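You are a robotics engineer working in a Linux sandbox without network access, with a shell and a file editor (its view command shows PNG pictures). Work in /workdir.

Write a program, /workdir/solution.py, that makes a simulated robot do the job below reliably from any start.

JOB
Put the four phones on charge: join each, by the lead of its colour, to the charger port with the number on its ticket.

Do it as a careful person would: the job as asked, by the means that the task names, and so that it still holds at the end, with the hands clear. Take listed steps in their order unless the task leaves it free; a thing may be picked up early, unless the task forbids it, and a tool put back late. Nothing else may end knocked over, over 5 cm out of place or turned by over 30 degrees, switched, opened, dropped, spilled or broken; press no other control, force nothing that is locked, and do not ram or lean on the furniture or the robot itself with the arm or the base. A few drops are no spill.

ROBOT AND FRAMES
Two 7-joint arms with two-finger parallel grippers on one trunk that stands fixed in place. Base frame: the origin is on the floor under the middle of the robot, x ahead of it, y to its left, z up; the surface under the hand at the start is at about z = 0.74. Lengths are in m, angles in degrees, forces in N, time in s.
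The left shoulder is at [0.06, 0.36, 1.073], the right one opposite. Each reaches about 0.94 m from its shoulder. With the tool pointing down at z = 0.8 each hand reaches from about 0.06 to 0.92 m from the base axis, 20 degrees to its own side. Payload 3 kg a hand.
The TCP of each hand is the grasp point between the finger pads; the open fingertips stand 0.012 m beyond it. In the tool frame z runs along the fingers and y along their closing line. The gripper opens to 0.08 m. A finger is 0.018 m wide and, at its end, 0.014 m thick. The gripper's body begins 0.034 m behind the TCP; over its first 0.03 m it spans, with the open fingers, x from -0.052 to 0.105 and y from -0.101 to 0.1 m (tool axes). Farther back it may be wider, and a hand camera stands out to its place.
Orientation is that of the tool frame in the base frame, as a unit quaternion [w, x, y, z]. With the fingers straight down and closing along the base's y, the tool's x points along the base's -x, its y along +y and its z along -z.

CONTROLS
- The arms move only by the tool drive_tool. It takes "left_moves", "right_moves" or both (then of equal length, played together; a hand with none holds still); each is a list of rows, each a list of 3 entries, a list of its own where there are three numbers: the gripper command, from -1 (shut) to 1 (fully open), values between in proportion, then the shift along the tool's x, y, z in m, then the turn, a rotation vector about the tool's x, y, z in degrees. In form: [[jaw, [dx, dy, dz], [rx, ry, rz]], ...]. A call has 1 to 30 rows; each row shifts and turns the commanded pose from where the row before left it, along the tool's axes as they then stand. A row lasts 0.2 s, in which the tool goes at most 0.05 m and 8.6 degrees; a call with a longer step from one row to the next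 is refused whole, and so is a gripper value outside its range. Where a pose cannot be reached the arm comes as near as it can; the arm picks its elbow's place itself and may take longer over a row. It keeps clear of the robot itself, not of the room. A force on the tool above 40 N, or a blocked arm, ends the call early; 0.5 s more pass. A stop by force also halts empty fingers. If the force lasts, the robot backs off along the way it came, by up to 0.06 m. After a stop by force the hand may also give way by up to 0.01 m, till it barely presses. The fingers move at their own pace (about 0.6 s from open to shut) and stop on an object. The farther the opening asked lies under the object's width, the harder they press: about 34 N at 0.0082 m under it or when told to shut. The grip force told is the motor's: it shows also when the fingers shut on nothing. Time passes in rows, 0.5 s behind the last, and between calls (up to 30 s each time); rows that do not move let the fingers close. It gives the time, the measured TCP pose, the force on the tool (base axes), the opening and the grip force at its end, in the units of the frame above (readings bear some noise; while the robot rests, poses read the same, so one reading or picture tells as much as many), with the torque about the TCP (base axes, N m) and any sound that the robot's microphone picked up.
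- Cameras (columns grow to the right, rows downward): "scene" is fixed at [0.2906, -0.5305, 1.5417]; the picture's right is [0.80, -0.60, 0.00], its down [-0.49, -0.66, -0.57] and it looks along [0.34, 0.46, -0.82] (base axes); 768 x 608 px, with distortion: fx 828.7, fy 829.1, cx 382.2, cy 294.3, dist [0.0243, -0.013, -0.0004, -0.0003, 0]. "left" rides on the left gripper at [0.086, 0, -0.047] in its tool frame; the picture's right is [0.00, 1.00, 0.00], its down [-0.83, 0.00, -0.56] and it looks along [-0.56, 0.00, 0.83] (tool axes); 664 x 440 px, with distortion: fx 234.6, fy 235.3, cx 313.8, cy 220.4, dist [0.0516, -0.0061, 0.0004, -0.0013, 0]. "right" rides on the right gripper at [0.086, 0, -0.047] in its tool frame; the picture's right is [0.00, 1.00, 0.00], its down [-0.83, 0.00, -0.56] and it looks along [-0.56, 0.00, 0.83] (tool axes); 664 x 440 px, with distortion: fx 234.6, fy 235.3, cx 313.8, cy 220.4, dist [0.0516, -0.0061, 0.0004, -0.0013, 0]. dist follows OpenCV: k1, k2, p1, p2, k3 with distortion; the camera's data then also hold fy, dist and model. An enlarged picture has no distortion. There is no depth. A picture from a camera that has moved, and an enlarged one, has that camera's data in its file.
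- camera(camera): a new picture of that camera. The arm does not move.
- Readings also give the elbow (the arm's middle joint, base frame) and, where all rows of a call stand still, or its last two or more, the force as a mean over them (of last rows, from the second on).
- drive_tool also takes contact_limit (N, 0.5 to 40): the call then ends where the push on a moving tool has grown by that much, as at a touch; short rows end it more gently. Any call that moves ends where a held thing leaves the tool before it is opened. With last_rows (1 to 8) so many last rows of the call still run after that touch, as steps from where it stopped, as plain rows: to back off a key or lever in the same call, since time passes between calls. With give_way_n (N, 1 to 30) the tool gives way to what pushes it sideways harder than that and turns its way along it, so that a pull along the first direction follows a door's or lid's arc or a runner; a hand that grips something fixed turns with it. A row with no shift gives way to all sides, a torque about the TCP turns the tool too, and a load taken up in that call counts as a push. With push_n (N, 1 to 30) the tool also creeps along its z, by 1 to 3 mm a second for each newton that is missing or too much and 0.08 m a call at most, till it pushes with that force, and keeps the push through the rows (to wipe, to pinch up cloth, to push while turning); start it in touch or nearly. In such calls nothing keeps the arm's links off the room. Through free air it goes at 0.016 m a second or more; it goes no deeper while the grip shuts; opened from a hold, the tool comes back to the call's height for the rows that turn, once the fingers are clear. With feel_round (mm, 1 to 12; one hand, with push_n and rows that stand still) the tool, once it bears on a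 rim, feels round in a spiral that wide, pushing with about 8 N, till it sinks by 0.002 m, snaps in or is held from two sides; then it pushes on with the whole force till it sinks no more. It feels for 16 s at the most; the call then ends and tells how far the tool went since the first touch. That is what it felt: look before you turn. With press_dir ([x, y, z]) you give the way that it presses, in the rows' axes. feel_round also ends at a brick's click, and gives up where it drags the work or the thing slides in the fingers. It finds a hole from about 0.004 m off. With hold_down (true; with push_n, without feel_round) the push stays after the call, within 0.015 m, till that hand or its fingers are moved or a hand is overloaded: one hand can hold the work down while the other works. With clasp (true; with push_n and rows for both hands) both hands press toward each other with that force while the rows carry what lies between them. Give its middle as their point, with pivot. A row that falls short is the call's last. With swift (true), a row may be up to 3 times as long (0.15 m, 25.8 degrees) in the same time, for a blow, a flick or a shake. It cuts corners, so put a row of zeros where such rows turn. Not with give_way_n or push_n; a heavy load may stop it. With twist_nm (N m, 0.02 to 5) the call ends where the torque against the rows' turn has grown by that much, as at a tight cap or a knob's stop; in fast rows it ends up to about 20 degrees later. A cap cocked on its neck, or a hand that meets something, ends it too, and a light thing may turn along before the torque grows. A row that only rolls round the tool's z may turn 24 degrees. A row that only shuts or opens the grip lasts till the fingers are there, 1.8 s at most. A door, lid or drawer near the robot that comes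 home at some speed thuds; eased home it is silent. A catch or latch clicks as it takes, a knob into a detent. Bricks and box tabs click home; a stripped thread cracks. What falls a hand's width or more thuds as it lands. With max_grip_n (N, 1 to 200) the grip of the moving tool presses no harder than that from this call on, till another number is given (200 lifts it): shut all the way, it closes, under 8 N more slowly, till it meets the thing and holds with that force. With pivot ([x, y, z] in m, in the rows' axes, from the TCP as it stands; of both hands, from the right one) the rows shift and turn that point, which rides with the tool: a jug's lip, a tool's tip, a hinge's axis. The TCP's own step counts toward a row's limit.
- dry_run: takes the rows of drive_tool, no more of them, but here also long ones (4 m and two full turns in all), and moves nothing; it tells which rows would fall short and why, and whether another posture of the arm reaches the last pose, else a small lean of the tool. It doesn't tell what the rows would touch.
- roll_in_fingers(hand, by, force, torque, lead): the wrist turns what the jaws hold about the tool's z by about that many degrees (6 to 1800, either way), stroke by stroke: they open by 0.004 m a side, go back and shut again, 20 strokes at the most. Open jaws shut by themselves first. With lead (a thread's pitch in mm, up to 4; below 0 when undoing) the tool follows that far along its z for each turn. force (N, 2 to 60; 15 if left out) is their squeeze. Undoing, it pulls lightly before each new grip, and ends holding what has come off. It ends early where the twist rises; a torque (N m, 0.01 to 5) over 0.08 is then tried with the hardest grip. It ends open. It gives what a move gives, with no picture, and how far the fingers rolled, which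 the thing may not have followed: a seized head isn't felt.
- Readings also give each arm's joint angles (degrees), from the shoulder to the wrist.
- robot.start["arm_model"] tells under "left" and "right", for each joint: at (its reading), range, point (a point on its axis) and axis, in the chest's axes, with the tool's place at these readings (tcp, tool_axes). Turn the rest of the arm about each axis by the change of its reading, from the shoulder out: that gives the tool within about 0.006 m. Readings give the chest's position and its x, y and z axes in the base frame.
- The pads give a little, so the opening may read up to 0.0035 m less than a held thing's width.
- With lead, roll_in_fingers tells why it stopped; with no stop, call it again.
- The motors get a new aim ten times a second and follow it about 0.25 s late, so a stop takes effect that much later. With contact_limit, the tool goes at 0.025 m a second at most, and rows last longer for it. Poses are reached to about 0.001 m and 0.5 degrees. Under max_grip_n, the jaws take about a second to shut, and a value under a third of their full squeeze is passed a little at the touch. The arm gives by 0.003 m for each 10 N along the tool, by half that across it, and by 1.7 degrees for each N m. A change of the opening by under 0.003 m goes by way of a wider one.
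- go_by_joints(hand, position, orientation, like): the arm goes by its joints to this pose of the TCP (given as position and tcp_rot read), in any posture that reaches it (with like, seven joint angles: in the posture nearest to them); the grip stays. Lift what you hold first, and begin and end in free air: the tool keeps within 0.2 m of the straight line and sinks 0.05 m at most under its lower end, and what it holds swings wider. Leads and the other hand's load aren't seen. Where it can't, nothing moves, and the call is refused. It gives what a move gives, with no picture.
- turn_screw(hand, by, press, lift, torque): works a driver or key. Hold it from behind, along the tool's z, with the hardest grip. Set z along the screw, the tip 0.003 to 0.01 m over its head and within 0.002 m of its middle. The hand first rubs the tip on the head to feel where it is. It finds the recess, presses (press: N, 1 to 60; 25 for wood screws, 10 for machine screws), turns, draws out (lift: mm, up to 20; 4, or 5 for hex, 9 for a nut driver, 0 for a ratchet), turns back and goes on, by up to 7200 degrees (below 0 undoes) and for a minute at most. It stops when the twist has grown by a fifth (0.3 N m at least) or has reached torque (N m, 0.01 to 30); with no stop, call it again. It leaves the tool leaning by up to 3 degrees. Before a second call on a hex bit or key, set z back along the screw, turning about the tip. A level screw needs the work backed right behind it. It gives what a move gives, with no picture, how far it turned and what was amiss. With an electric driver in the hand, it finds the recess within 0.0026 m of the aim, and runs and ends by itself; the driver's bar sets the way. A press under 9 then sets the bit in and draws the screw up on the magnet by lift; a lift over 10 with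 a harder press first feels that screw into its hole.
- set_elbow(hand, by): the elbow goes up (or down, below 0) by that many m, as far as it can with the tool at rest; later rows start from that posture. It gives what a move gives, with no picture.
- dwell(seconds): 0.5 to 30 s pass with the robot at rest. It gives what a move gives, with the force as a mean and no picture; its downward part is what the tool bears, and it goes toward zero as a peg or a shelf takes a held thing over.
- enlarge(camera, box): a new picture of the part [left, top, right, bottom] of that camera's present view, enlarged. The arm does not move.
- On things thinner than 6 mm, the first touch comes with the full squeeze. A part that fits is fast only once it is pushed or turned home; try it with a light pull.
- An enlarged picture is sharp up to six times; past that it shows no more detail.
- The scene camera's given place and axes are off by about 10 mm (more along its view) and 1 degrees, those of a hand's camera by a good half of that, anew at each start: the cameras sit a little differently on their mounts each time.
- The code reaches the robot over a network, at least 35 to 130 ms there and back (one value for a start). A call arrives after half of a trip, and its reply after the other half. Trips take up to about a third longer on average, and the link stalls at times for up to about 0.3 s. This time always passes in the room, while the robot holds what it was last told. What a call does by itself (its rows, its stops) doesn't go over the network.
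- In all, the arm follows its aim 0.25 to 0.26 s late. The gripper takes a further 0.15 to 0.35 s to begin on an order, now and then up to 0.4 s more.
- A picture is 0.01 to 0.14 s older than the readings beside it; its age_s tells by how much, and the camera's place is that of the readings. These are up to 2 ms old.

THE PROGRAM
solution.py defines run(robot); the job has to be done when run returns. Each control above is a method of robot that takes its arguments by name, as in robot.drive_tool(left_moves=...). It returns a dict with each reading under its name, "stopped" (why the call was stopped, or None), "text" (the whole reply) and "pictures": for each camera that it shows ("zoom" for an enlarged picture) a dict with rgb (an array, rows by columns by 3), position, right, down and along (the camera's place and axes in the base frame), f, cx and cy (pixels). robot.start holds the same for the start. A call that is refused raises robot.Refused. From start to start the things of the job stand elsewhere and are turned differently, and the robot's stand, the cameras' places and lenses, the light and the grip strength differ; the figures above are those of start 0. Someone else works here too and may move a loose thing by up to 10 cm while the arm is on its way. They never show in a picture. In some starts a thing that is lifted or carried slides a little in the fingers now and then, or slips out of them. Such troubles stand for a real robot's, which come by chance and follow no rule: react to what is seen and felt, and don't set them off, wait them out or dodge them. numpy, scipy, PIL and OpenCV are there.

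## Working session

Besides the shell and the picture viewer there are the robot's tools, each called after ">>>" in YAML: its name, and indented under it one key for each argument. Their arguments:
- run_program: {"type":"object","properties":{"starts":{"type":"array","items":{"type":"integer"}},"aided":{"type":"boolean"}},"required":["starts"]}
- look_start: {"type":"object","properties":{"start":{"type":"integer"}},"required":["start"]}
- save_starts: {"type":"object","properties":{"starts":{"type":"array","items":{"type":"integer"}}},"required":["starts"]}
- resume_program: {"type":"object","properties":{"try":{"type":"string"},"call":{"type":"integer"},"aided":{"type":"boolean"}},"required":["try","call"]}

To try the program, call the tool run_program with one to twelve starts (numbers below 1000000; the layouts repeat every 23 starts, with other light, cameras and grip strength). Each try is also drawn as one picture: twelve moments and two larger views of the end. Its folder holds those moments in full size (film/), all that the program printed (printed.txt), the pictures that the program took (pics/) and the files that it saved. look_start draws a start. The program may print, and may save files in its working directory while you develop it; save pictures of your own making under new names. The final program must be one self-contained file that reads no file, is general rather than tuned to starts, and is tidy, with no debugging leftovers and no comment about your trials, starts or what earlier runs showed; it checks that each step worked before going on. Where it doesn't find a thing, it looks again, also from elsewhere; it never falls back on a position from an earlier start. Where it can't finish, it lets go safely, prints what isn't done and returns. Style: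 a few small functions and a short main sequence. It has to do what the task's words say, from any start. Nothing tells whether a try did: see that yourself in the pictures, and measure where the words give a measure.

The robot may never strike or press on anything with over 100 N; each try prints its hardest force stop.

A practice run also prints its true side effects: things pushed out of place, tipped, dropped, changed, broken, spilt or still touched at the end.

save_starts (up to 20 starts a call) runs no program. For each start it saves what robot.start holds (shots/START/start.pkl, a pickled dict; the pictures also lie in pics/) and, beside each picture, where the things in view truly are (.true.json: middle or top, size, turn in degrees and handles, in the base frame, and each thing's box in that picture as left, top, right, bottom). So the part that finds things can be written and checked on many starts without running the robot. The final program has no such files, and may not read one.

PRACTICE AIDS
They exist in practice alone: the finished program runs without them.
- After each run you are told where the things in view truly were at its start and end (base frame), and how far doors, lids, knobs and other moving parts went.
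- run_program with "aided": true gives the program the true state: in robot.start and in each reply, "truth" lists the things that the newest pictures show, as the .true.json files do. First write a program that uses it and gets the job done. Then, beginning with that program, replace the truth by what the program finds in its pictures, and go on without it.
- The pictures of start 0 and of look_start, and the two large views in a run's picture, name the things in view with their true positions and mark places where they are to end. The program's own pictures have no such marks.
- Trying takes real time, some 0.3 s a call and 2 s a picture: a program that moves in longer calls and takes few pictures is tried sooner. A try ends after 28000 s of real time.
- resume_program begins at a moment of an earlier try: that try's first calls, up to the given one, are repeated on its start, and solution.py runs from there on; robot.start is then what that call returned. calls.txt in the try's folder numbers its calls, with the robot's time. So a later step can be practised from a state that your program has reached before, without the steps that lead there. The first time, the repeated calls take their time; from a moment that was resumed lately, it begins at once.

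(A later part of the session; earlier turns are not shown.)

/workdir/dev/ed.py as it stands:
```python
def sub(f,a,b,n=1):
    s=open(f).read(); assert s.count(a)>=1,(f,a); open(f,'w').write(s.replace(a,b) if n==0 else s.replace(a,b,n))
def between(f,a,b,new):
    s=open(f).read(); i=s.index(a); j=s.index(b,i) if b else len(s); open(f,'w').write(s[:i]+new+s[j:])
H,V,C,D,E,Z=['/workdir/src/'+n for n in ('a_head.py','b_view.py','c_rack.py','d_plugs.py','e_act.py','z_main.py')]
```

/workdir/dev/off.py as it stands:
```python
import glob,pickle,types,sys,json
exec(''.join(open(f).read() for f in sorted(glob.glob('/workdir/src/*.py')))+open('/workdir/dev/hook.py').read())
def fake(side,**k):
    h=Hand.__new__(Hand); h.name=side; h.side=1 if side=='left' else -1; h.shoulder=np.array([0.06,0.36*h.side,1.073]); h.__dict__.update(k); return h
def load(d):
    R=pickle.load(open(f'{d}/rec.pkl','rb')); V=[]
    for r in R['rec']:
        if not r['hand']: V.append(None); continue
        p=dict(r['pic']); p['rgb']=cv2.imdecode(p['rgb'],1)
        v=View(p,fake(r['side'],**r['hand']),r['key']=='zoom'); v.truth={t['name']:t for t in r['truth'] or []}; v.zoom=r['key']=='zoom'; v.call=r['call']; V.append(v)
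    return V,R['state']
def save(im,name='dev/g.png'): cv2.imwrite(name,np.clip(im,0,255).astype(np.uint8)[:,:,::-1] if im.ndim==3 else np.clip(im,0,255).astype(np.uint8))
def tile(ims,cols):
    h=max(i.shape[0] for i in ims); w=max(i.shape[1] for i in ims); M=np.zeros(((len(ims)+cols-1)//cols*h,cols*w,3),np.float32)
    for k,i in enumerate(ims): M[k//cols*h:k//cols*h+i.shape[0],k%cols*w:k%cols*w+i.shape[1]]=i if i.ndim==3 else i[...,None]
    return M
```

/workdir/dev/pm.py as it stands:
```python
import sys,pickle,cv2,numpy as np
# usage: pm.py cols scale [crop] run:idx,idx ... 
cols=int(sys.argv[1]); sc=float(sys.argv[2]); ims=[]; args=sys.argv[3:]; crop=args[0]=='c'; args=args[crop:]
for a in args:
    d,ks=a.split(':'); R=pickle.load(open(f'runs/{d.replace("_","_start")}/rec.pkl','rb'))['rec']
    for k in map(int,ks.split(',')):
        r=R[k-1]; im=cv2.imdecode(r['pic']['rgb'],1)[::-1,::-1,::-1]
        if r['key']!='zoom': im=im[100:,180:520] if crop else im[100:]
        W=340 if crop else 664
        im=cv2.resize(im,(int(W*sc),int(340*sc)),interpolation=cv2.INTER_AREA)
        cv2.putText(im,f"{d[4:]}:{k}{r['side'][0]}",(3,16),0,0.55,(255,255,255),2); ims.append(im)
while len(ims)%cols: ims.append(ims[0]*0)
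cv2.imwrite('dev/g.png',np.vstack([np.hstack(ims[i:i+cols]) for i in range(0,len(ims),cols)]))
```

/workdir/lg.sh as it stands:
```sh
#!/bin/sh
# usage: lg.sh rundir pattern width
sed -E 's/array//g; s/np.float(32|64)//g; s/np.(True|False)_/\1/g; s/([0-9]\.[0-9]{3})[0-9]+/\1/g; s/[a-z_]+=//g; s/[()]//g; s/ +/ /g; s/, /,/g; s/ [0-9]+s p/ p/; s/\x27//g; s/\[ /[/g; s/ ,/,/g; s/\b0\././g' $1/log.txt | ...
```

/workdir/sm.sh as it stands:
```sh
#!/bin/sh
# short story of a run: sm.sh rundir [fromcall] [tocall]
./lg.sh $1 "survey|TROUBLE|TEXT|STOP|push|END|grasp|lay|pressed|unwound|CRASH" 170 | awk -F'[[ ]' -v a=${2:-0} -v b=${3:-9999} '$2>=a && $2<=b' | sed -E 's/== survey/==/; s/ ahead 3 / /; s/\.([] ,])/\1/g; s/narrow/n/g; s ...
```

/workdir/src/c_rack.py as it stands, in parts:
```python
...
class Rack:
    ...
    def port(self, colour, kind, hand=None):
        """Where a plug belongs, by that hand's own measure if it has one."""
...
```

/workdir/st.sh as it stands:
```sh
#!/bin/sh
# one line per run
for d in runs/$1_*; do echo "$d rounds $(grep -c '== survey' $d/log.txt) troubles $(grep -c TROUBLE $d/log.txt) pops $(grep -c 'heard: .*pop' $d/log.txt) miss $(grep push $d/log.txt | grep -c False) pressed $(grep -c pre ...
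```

```bash
cd /workdir && ./sm.sh runs/018_start3 | cut -c1-150; for s in 0 1 3 10; do ./lg.sh runs/018_start$s "seated\?" 110 | tail -8 | awk '{printf "%s %s %s %s %s %s | ", $4,$5,$6,$7,$8,$9}'; echo; done; ./lg.sh runs/018_start10 "TEXT|TROUBLE" 260 | head -5;  ./lg.sh runs/018_start1 "STOP|TROU" 260
```

```text
[68 p21] == blue 0 [w,[-42,323],-9,.16,n,[-50,268],-8,.19] | l 0 [-9 10] | lay aside [-106 442]
[95 p24] == red 0 [w,[-76,63],-38,.13,n,[-108,17],-36,.14] | l 0 [-36 10] | Ln [-134 84] | IN
[125 p28] == red 0 [w,[-139,70],-38,.19] | r 0 [-34 10] | IN
[153 p32] == green 0 [w,[-71,-58],16,.16,n,[-53,-111],18,.2] | r 0 [20 10] | Ln [-134 -84] | IN
[187 p36] == green 0 [w,[-115,-131],56,.16] | r 0 [54 10] | IN
[215 p40] == blue 0 [w,[-104,481],-20,.16,n,[-64,421],2,.16] | l 0 [- 10] | Lw [-134 214] | IN
[251 p44] == blue 0 [n,[-142,225],64,.17] | r 0 [66 10] | MISS | MISS | MISS | MISS | IN
[316 p52] == yellow 0 [w,[,-351],28,.17,n,[29,-398],32,.2] | r 0 [32 10] | Lw [-134 204] | MISS | MISS | MISS | lay [-116 174]
[381 p61] == yellow 0 [w,[-115,174],-18,.16,n,[-153,226],12,.28] | l 16 [38 10] | Ln [-125 343] | IN
[414 p65] == yellow 0 [] | TROUBLE the loose yellow plug is not to be seen
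[422 p67] == yellow 1 [w,[-10,112],-8,.41] | TROUBLE NOGRASP
[437 p71] == yellow 3 [] | TROUBLE the loose yellow plug is not to be seen
[445 p73] == yellow 4 [] | l 0 [- 10] | TEXT [heard: pop] | Ln [-97 393] | MISS | IN
[483 p77] == yellow 0 [w,[-128,171],168,.27] | r 2 [178 10] ahead 0 | TEXT [heard: pop] | IN | r 0 [- 10] | pressed blue,n .011 [-.195 -.191 1.324] | 
[586 p95] == yellow 0 [n,[5,119],84,.2] | TROUBLE NOGRASP
[598 p98] == yellow 2 [n,[5,122],80,.2] | TROUBLE NOGRASP
[610 p101] == yellow 4 [n,[4,117],84,.2] | r 0 [- 10] | TEXT [heard: pop] | Lw [-134 253] | IN
[639 p104] == yellow 0 [n,[-96,233],98,.32] | l 18 [74 10 -4] | lay [-134 204]
[661 p107] == yellow 1 [n,[-129,213],63,.29] | l 44 [68] ahead 28 False | lay [-116 263]
[684 p110] == yellow 2 [n,[-139,257],76,.36] | l 2 [75 17] | lay [-144 154]
[706 p113] == yellow 3 [n,[-143,174],58,.22] | l 0 [58 10] | MISS | MISS | IN | l 0 [- 10] | pressed yellow,n .011 [2.726 -.698 -.116] | END 8 set

green,narrow .8 .001 .081 .166 TRUE,[-1.061,.015,.147 | blue,narrow -1.203 1.998 -7.419 .162 TRUE,[-1.279,.054,-.749],179.5,95,[.779,.791] | green,wide .799 .401 .081 .084 TRUE,[-.251,-.283,.278],.0,89,[.782,.791] | yellow,wide .399 .400 .081 .093 TRUE,[.083,-.291,.256],-180.0,90,[.782,.79] | red,wide .399 .400 .081 .190 TRUE,[.170,-.279,.191],-180.0,90,[.782,.79] | blue,wide .001 -1.2 3.081 .093 TRUE,[-.690,.471,.079],-1.0,86,[.781,.793] | yellow,narrow .400 -.399 .081 .244 TRUE,[-1.287,.821,-.853],-180.0,90,[.782,.79] | red,narrow .4 .000 .081 .194 TRUE,[-1.380,-.556,-.904],.0,90,[.782,.79] | 
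green,narrow .799 .400 .054 .179 TRUE,[-1.100,-.418,.937],.0,90,[.782,.79] | blue,narrow .399 .400 .054 .176 TRUE,[-.615,-.539,.518],-180.0,90,[.782,.79] | green,wide .000 -.8 3.055 .101 TRUE,[.828,-.411,.307],1.0,90,[.781,.79] | yellow,wide .799 .400 .054 .107 TRUE,[-.050,-.602,.215],.0,89,[.782,.791] | red,wide .399 .400 .054 .090 TRUE,[.154,-.745,.343],-180.0,90,[.781,.79] | blue,wide .4 .000 .054 .129 TRUE,[.223,-.303,.218],-180.0,90,[.781,.79] | yellow,narrow .4 .000 -1.445 .273 TRUE,[-.934,.480,-.337 | red,narrow .000 -.4 .054 .215 TRUE,[-.724,.663,-.229],.0,90,[.782,.79] | 
green,narrow .8 .4 .002 .165 TRUE,[-1.301,-.366,.223],.0,90,[.782,.79] | blue,narrow -5.298e-05 1.2 -2.997 .171 TRUE,[-1.470,-.191,1.178],-180.0,88,[.782,.791] | green,wide 1.2 .400 .002 .088 TRUE,[-.642,-.344,.057],.0,90,[.781,.79] | yellow,wide .8 .4 .002 .091 TRUE,[-.309,-.322,.028],.0,90,[.782,.79] | red,wide .8 .4 .002 .243 TRUE,[-.307,-.353,.028],-180.0,91,[.781,.79] | blue,wide 7.064e-05 -1.6 3.003 .096 TRUE,[-.815,.527,.341],.0,88,[.782,.792] | yellow,narrow -1.2 .399 .002 .243 TRUE,[-1.548,-.598,-1.662],179.0,92,[.78,.79] | red,narrow .8 3.532e-05 .002 .197 TRUE,[-1.203,-.210,-.878],.0,91,[.782,.79] | 
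green,narrow .799 .400 .062 .173 TRUE,[-.987,-.370,.299],-1.0,92,[.781,.79] | blue,narrow .4 .000 .062 .196 TRUE,[-.724,.125,.484],-180.0,90,[.782,.79] | green,wide .000 -.4 3.062 .096 TRUE,[.792,-.426,-.565],-1.0,93,[.78,.79] | yellow,wide .8 .000 .062 .092 TRUE,[-.040,-.760,.422],.0,90,[.782,.79] | red,wide .799 .400 .062 .087 TRUE,[-.091,-.182,.550],.0,90,[.782,.79] | blue,wide .400 -.399 .062 .091 TRUE,[.193,-.586,-.261],-180.0,90,[.782,.79] | yellow,narrow .000 -.4 .062 .228 TRUE,[-.601,-.665,-.105],-180.0,90,[.782,.79] | red,narrow 0 0 .062 .173 TRUE,[-.762,-.268,.045],-180.0,90,[.782,.79] | 
[123 p27] TEXT [left hand out of reach,approached as far as the arm can: row 5 row 5: joint 1 at its end 1 is at the shoulder; short by .025 m and 1.0 degrees]
[123 p27] TROUBLE the left arm did not get where it was sent None
[133 p29] TEXT [left hand out of reach,approached as far as the arm can: row 7 row 7: joint 1 at its end 1 is at the shoulder; short by .023 m and 1.0 degrees]
[133 p29] TROUBLE the left arm did not get where it was sent None
[264 p48] TEXT [left hand out of reach,approached as far as the arm can: row 2 row 2: joint 1 at its end 1 is at the shoulder; short by .015 m and 1.0 degrees]
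[106 p25] STOPPED stopped in row 1 right hand: the held thing left the tool; the commanded pose is now the measured one
[106 p25] TROUBLE the right arm did not get where it was sent stopped in row 1 right hand: the held thing left the tool; the commanded pose is now the measured one
```

```bash
cd /workdir && python - <<'E'
import cv2,numpy as np,glob
ims=[]
for s in (0,1,3,10):
    f=sorted(glob.glob(f'runs/018_start{s}/film/*.png'))[-1]; im=cv2.imread(f); print(im.shape)
    ims.append(im)
cv2.imwrite('dev/g.png',np.vstack([np.hstack([cv2.resize(i,None,fx=.85,fy=.85) for i in ims[k:k+2]]) for k in (0,2)]))
E
```

```text
(400, 640, 3)
(400, 640, 3)
(400, 640, 3)
(400, 640, 3)
```

View /workdir/dev/g.png

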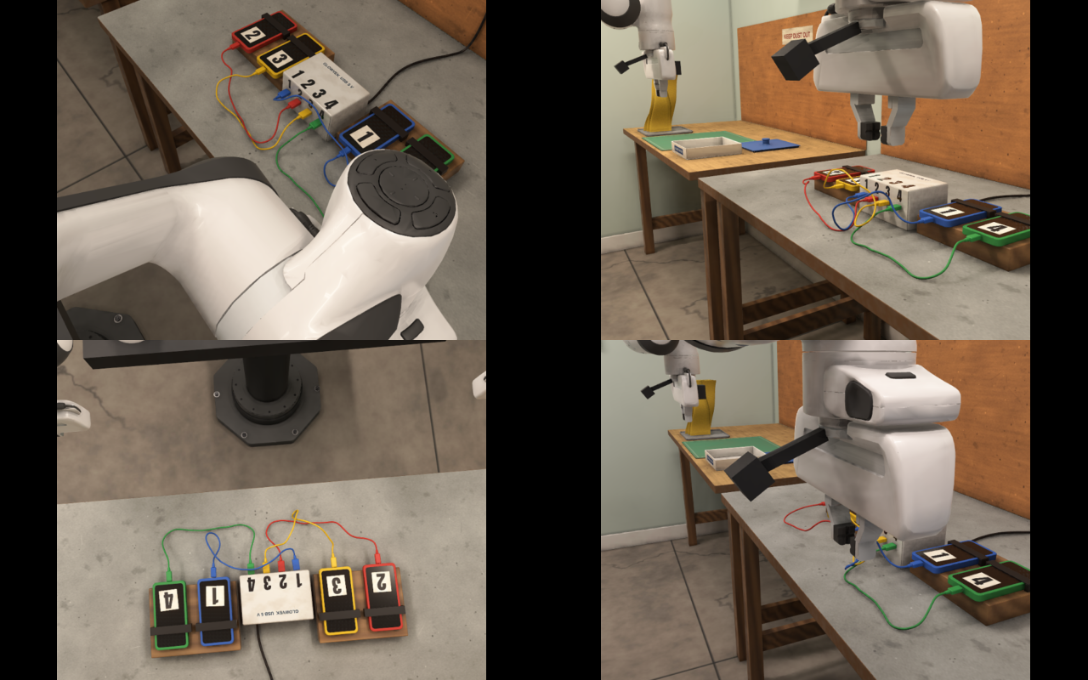

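```bash
cd /workdir && cat > dev/sh.py <<'E'
# pose history of plugs in ports
import pickle,sys,numpy as np
for a in sys.argv[1:]:
    R=pickle.load(open(f'/workdir/runs/{a.replace("_","_start")}/rec.pkl','rb'))['rec']; H={}
    for k,r in enumerate(R):
        for t in r['truth'] or []:
            if 'plug' in t['name'] and t['centre'][0]>.735 and .78<t['centre'][2]<.79:
                s=(round(t['centre'][0]*1000)-747,round((t['yaw']%180)-90),round(t['tilt'])-90)
                h=H.setdefault(t['name'],[])
                if not h or h[-1][1]!=s: h.append((k+1,s))
    for n,h in H.items():
        if any(abs(s[1])>1 or abs(s[2])>1 or s[0]<0 for _,s in h): print(a,n[:-5],' '.join(f'{k}:{s[0]},{s[1]},{s[2]}' for k,s in h)[:260])
E
python dev/sh.py 018_0 018_1 018_3 018_10 017_0 017_3 017_10; cat runs/018_start1/printed.txt | head
```

```text
018_0 wide green 42:0,0,-2 57:0,0,-1
018_0 wide blue 46:0,0,-2 49:0,0,-1 54:-1,3,-5 63:-1,2,-4
018_0 narrow blue 50:-2,-4,5 54:-2,-8,5 63:0,0,2
018_1 wide green 45:0,0,-1 64:0,4,0
018_3 wide blue 43:0,0,0 80:0,0,-2 82:0,0,-1 102:-1,3,-4 103:-1,3,-2
018_3 narrow blue 51:-2,-10,3 56:-2,-10,2 57:-2,-11,2 80:-2,-11,1 82:0,1,2 102:-1,-3,-3 103:-1,-3,-2
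018_3 narrow yellow 64:-1,-1,6 76:0,0,0 79:0,40,-3 80:0,47,11 118:-2,-1,2 125:0,0,2
018_3 wide yellow 80:0,0,-2 87:0,0,-1 106:0,0,0
018_10 narrow green 42:0,0,2 46:0,-1,2
018_10 wide green 46:0,0,0 80:0,2,3
017_0 narrow green 38:0,0,0 166:-1,-2,0 188:-2,-12,-2 190:0,0,-2 218:0,0,1
017_0 wide yellow 118:0,0,-2 122:0,0,-1 214:0,-1,-1 217:0,-1,0
017_0 wide blue 126:0,0,0 142:0,0,-2 151:0,0,-1 164:0,1,-1 166:-1,5,0 172:0,0,0 189:0,0,-1 199:0,0,0
017_0 wide green 214:0,0,1 217:0,0,2
017_3 wide red 47:0,0,0 70:0,0,-1 85:0,1,2 107:0,0,2 130:0,1,2 141:0,0,2
017_3 wide green 51:0,0,1 84:0,0,0 95:0,0,5 117:0,1,4 141:0,1,3
017_3 narrow green 55:0,0,3 66:0,0,2 70:0,-1,2 106:0,-1,1 119:0,-1,2 141:0,-1,1
017_3 narrow yellow 63:0,0,2 70:0,0,1 119:0,1,1 130:0,1,0
017_3 wide blue 70:0,0,1 85:0,0,0 117:-1,7,-2 118:-1,6,-2 119:-1,5,-2 127:-1,4,-1 130:0,0,0
017_10 wide blue 66:0,0,1 81:0,0,-2 92:0,0,-1
017_10 narrow blue 92:0,0,3
```

```bash
cd /workdir && ./lg.sh runs/018_start3 "push|hold|gripped|close" 175 | awk -F'[[ ]' '($2>=251 && $2<=381)' | cut -c1-170; python dev/pm.py 4 0.75 c 018_3:45 018_3:46,49,50,54,55,56,57 > /dev/null; cp dev/g.png dev/g2.png; python dev/top.py 2 0.6 018_3:44,52,61,65 018_0:47,51; python -c "
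import cv2,numpy as np
a,b=cv2.imread('dev/g2.png'),cv2.imread('dev/g.png'); a=np.pad(a,((0,0),(0,b.shape[1]-a.shape[1]),(0,0))); cv2.imwrite('dev/g.png',np.vstack([a,b]))"
```

```text
[255 p45] close Plugblue,narrow,[.617,.184,.743],66.0,.110,False [.11,.25] TRUE,[-.3,-.9,.206],179.0,90,[.74,.748]
[262 p45] gripped .011 [.2 -.4 .2]
[266 p46] hold [-3.205 10.519 7.904] from [-3.204 11.105 10. ] .058 TRUE,[-.376,-.239,9.992],62,180.0
[270 p46] push blue,narrow [-12.349 -.191 .699] [-.349 .608 .899] False [-2.8 -.5 2.5]
[274 p47] hold [-3.154 10.655 6.522] from [-3.205 10.519 7.904] .020 TRUE,[-1.036,-.496,10.481],62,180.0
[283 p47] push blue,narrow [-11.726 .008 2.249] [-.426 .108 1.149] False [-2.1 2.3 -1. ]
[287 p48] hold [-3.185 10.377 6.659] from [-3.154 10.655 6.522] .003 TRUE,[-.752,.321,10.037],62,180.0
[292 p48] push blue,narrow [-12.403 -.091 -.760] [-4.503 .408 -2.360] False [-2.5 .2 . ]
[296 p49] hold [-3.207 10.200 6.85 ] from [-3.185 10.377 6.659] .001 TRUE,[-1.113,.419,10.255 ],62,180.0
[300 p49] push blue,narrow [-11.870 1.808 .132] [-4.570 2.408 .132] False [-3.1 .2 -.8]
[304 p50] hold [-3.130 10.866 6.422] from [-3.207 10.200 6.85 ] .021 TRUE,[-1.735,-.023,11.525],63,180.0
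[308 p50] push blue,narrow [-12.544 -1.591 .73 ] [1.255 -.191 .93 ] True [-.7 2.4 -.8]
[320 p53] close Plugyellow,wide,[.758,-.390,.743],31.5,.132,False [.13,.46,.32,.5] TRUE,[.1,-.7,.206],-.5,90,[.74,.748]
[325 p53] gripped .014 [-.7 . -.1]
[335 p54] hold [-7.328 8.631 25.275] from [-3.204 11.105 10. ] 10.35 TRUE,[-3.234,.168,9.990],62,.0
[342 p54] push yellow,wide [-14.297 .376 .552] [.402 .476 -1.747] False [-.5 .6 -3.2]
[346 p55] hold [-9.567 9.639 25.251] from [-7.328 8.631 25.275] 8.332 TRUE,[-3.355,-.125,10.685],62,.0
[351 p55] push yellow,wide [-13.744 .076 1.591] [.555 .776 -1.208] False [2.4 -1.5 -.8]
[355 p56] hold [-12.646 12.820 30.713 ] from [-9.567 9.639 25.251] 7.383 TRUE,[-3.447,.380,10.972],61,.0
[360 p56] push yellow,wide [-13.889 .576 -1.134] [5.611 .576 -3.034] False [-.7 .4 -.6]
[364 p57] hold [-12.932 13.009 30.676] from [-12.646 12.820 30.713 ] 23.88 TRUE,[-2.992,-.247,11.010],60,.0
[367 p58] hold [-13.761 13.653 30.616] from [-12.646 12.820 30.713 ] 23.22 TRUE,[-2.577,-.046,11.047],59,.0
[370 p59] hold [-12.984 13.038 30.697 ] from [-12.646 12.820 30.713 ] 23.47 TRUE,[-2.670,.246,11.331],59,.0
```

View /workdir/dev/g.png

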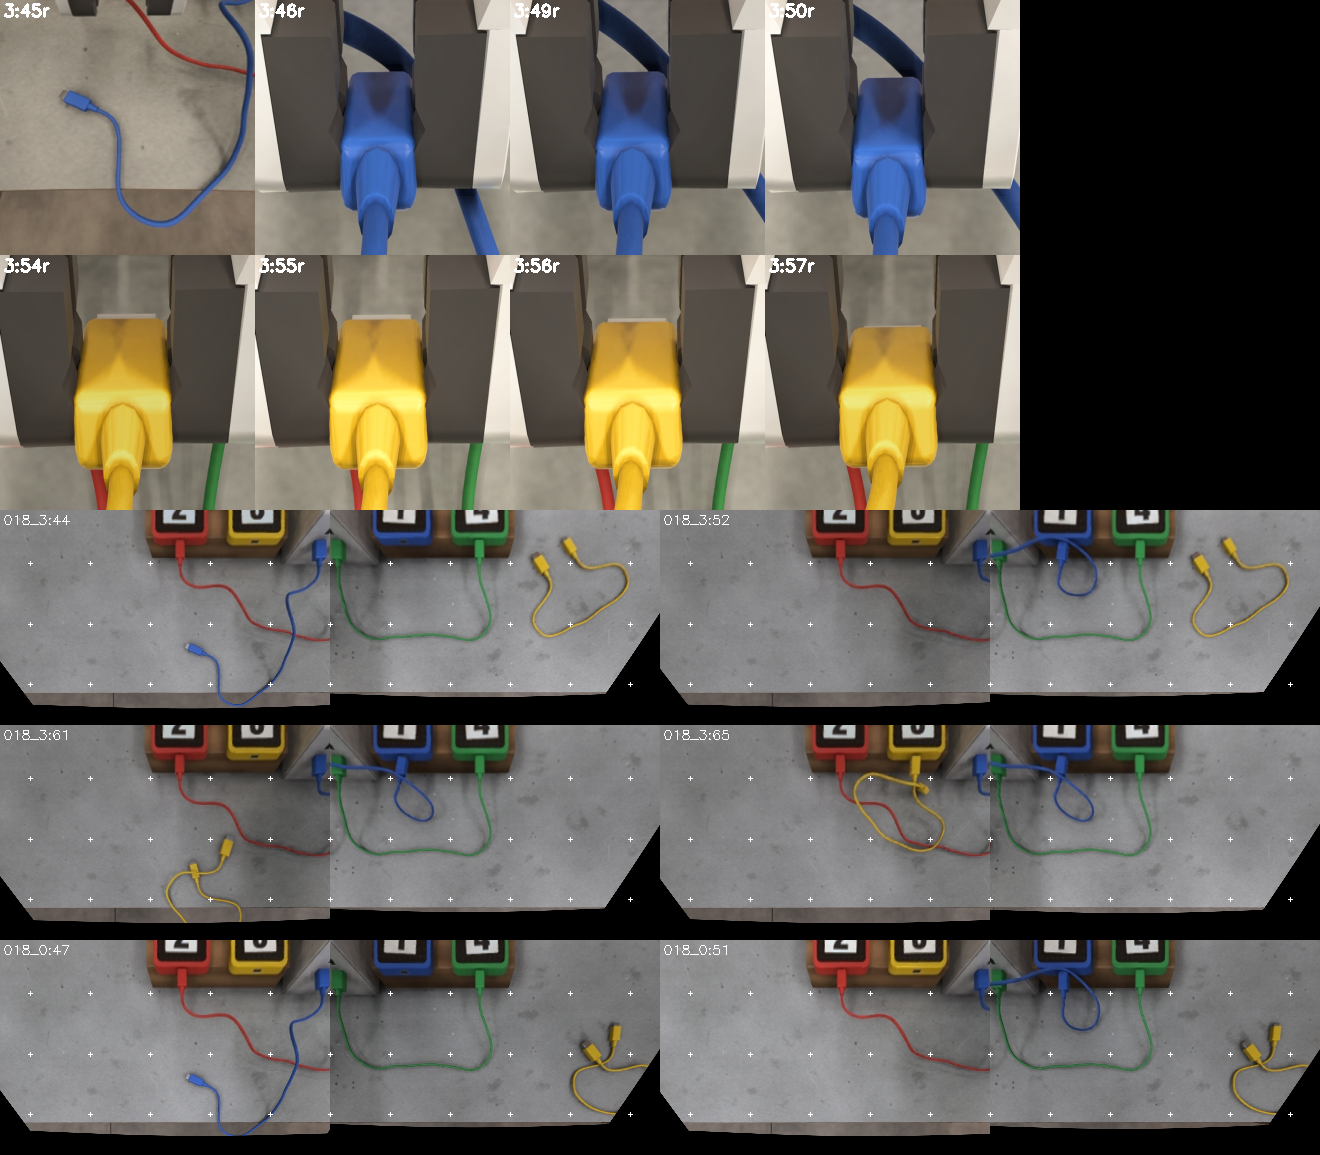

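```bash
cd /workdir
grep " left " runs/018_start10/trace.txt | awk '$1>=56 && $1<=135' | sed -E 's/jaw.*->//; s/ F .* J / /; s/ +/ /g' | cut -c1-80; python - <<'E'
import pickle
s=pickle.load(open('/workdir/shots/0/start.pkl','rb'))
for h in ('left','right'):
    m=s['arm_model'][h]; print([ (j['range'],j['axis']) for j in m['joints']] if 'joints' in m else m)
E
```

```text
59 left n9 [0.606, 0.1631, 0.9276] [ 47 23 -30 111 17 59 8] 
62 left n9 [0.4514, 0.4592, 1.0007] [ 30 -26 -44 150 -22 53 3] 
66 left n9 [0.6586, 0.1965, 0.9404] [ 45 26 -33 107 18 55 4] 
70 left n3 [0.6801, 0.2358, 0.8544] [ 35 39 -28 98 22 58 -3] 
73 left n8 [0.6091, 0.2346, 0.8444] [ 57 29 -40 128 26 24 29] 
74 left n3 [0.6094, 0.2339, 0.7846] [ 50 37 -31 126 32 19 25] 
75 left n1 [0.61, 0.2343, 0.7659] [ 48 39 -29 125 34 17 25] 
76 left n8 [0.6103, 0.2343, 0.7539] [ 46 41 -27 124 35 16 24] 
77 left n1 [0.6102, 0.2343, 0.7539] [ 46 41 -27 124 35 16 24] 
78 left n7 [0.6097, 0.2347, 0.845] [ 58 30 -41 128 26 25 30] 
79 left n30 [0.7335, 0.305, 1.2569] [ 98 -5 -91 106 -9 34 5] 
80 left n4 [0.7584, 0.3675, 1.2559] [ 112 -13 -107 101 -20 36 12] 
82 left n30 [0.5582, 0.4093, 0.9511] [ 69 -10 -79 149 -24 14 12] 
83 left n12 [0.6548, 0.436, 0.8445] [ 131 -34 -141 121 -42 27 21] 
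84 left n1 [0.6497, 0.4375, 0.8449] [ 131 -33 -140 122 -42 27 20] 
85 left n6 [0.6485, 0.4381, 0.7639] [ 131 -46 -143 117 -61 25 32] 
86 left n5 [0.6493, 0.4374, 0.7552] [ 131 -48 -143 116 -63 26 34] 
87 left n1 [0.6492, 0.4376, 0.7549] [ 131 -48 -143 116 -63 26 34] 
88 left n8 [0.6493, 0.4376, 0.8459] [ 121 -39 -130 121 -53 33 28] 
92 left n7 [0.6582, 0.1951, 0.9398] [ 144 -39 -120 106 -37 61 38] 
95 left n9 [0.4518, 0.4607, 0.9988] [ 49 -40 -62 148 -41 61 16] 
119 left n9 [0.659, 0.1953, 0.939] [ 145 -38 -122 106 -36 61 37] 
123 left n5 [0.7036, 0.0434, 0.8647] [164 -87 -93 69 -79 94 53] 
124 left n13 [0.4496, 0.4618, 1.0004] [ 70 -81 -70 144 -68 94 36] 
129 left n8 [0.6212, 0.2442, 0.9391] [121 -73 -89 113 -72 86 54] 
133 left n7 [0.7014, 0.0422, 0.8619] [164 -88 -92 70 -80 94 54] 
134 left n13 [0.451, 0.4611, 1.0005] [ 70 -81 -70 144 -68 94 36] 
{'at': [9.98, -0.43, 6.57, 125.09, 0.06, 55.33, 16.5], 'range': [[-164.0, 164.0], [-99.0, 99.0], [-164.0, 164.0], [6.0, 174.0], [-164.0, 164.0], [-33.0, 179.0], [-209.0, 119.0]], 'point': [[0.06, 0.36, 0.0], [0.06, 0.36, 0.0], [0.0576, 0.3604, 0.316], [0.1367, 0.3369, 0.3166], [0.4845, 0.2337, 0.1661], [0.4845, 0.2337, 0.1661], [0.5689, 0.2087, 0.0591]], 'axis': [[0.0, 0.0, -1.0], [0.1734, 0.9849, 0.0], [0.0075, -0.0013, -1.0], [0.2849, 0.9586, 0.0009], [-0.7886, 0.2339, 0.5687], [0.2844, 0.9587, 0.0], [-0.0001, 0.0, 1.0]], 'slides': [False, False, False, False, False, False, False], 'tcp': [0.5689, 0.2087, -0.0409], 'tool_axes': [[-1.0, 0.0004, -0.0001], [0.0004, 1.0, 0.0], [0.0001, 0.0, -1.0]]}
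{'at': [7.78, -1.66, 4.75, 116.85, 0.15, 64.8, 12.49], 'range': [[-164.0, 164.0], [-99.0, 99.0], [-164.0, 164.0], [6.0, 174.0], [-164.0, 164.0], [-33.0, 179.0], [-209.0, 119.0]], 'point': [[0.06, -0.36, 0.0], [0.06, -0.36, 0.0], [0.0509, -0.3612, 0.3159], [0.1314, -0.3433, 0.3182], [0.505, -0.2605, 0.2294], [0.505, -0.2605, 0.2294], [0.5909, -0.2415, 0.1224]], 'axis': [[0.0, 0.0, 1.0], [-0.1354, 0.9908, 0.0], [-0.0286, -0.0039, 0.9996], [-0.217, 0.9762, -0.0024], [0.8835, 0.1953, -0.4258], [-0.2159, 0.9764, 0.0], [0.0, -0.0001, -1.0]], 'slides': [False, False, False, False, False, False, False], 'tcp': [0.5909, -0.2415, 0.0224], 'tool_axes': [[-1.0, 0.0004, 0.0], [0.0004, 1.0, -0.0001], [0.0, -0.0001, -1.0]]}
```

```bash
cd /workdir && wc -l src/*.py && cat mk.sh && cat dev/hook.py
```

```text
   89 src/a_head.py
  167 src/b_view.py
  284 src/c_rack.py
  217 src/d_plugs.py
  365 src/e_act.py
  226 src/z_main.py
 1348 total
cat src/*.py dev/hook.py > solution.py; python3 -c "import ast;ast.parse(open('solution.py').read())"
import pickle as _pk, os as _os, traceback as _tb
np.set_printoptions(suppress=True, precision=4, linewidth=200)
_LOG = [None]; _TR = [None]; _REC = []; _CLOCK = [0, 0]
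def _fmt(a):
    if isinstance(a, (float, np.floating)): return f'{a:.4g}'
    if isinstance(a, dict): return '{' + ', '.join(f'{k}: {_fmt(v)}' for k, v in a.items()) + '}'
    return ' '.join(str(a).split())
def note(*a):
    if _LOG[0]: _LOG[0].write(f'[{_CLOCK[1]} {_CLOCK[0]:.0f}s p{len(_REC)}] ' + ' '.join(_fmt(x) for x in a) + '\n')
    else: print(*[_fmt(x) for x in a])
TRUTH = {}
class _Spy:
    def __init__(s, r): s.r = r; s.start = r.start; s.Refused = r.Refused
    def __getattr__(s, n):
        def f(**kw):
            r = getattr(s.r, n)(**kw); _CLOCK[0] = r.get('clock', _CLOCK[0]); _CLOCK[1] += 1
            for t in r.get('truth', []) or []: TRUTH[t['name']] = t
            for k, p in (r.get('pictures') or {}).items():
                h = _HANDS.get(kw.get('camera'))
                _REC.append(dict(pic=dict(p, rgb=cv2.imencode('.png', p['rgb'])[1]), key=k, side=kw.get('camera'), truth=r.get('truth'), call=_CLOCK[1],
                                 hand=h and {a: getattr(h, a) for a in ('mount', 'grey', 'table', 'position', 'axes', 'opening', 'angles')}))
            if n == 'drive_tool':
                s_ = 'left' if 'left_moves' in kw else 'right'; rows = kw[s_ + '_moves']
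                _TR[0].write(f"{_CLOCK[1]} {s_} n{len(rows)} jaw {rows[0][0]:.2f} d {np.round(np.sum([w[1] for w in rows], 0) * 1000, 1)} lim {kw.get('contact_limit')} -> {r[s_ + '_position']} F {r[s_ + '_force']} w {r[s_ + '_grip_width']} J {np.round(r[s_ + '_joint angles']).astype(int)} {(r['stopped'] or '')[:70]}\n")
            if r.get('stopped') and 'as much as was asked' not in r['stopped']: note('STOPPED', r['stopped'])
            heard = [l for l in r.get('text', '').split('\n') if l.startswith('heard') or 'short' in l or 'reach' in l]
            if heard and heard != ['heard: snap']: note('TEXT', heard)
            return r
        return f
_HANDS = {}; _STATE = {}
_hinit = Hand.__init__
def _hi(s, robot, name): _hinit(s, robot, name); _HANDS[name] = s
Hand.__init__ = _hi
_run = run
def run(robot):
    _LOG[0] = open('log.txt', 'w', buffering=1)
    _TR[0] = open('trace.txt', 'w', buffering=1)
    try: _run(_Spy(robot))
    except Exception: note('CRASH', _tb.format_exc()); raise
    finally: _pk.dump(dict(rec=_REC, state=_STATE), open('rec.pkl', 'wb'))
def TRUTHOF(p):
    t = TRUTH.get(f'{p.kind} {p.colour} plug')
    return t and ('TRUE', (np.array(t['centre']) - p.place) * 1000, (t['yaw'] + 90 - p.yaw + 180) % 360 - 180, t['tilt'], t['foot_top_z'])
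def HELDTRUTH(h, p):
    t = TRUTH.get(f'{p.kind} {p.colour} plug')
    return t and ('TRUE', (np.array(t['centre']) - h.position) @ h.axes * 1000, t['tilt'], t['yaw'] + 90)
def SHOW(view, outs):
    im = view.rgb.astype(np.uint8).copy()
    for P in outs: cv2.polylines(im, [(cv2.convexHull(P.astype(np.float32)) * 16).astype(np.int32)], True, (255, 255, 255), 1, 8, 4)
    if _LOG[0]: cv2.imwrite(f'fit_{len(_REC):03d}.jpg', im[:, :, ::-1])
    else: SHOWN.append(im)
SHOWN = []

def SHOWPATH(plan, path):
    pts = grid(plan.origin, [plan.pixel, 0, 0], [0, plan.pixel, 0], plan.seen.shape)
    im = np.clip(plan.view.sample(pts, plan.view.rgb)[0], 0, 255).astype(np.uint8).copy()
    for c, r in plan.pixels(path): cv2.circle(im, (int(round(c)), int(round(r))), 1, (255, 255, 255), -1)
    im = im[::-1, ::-1]
    if _LOG[0]: cv2.imwrite(f'path_{len(_REC):03d}.jpg', im[:, :, ::-1])
    else: SHOWN.append(im)
```

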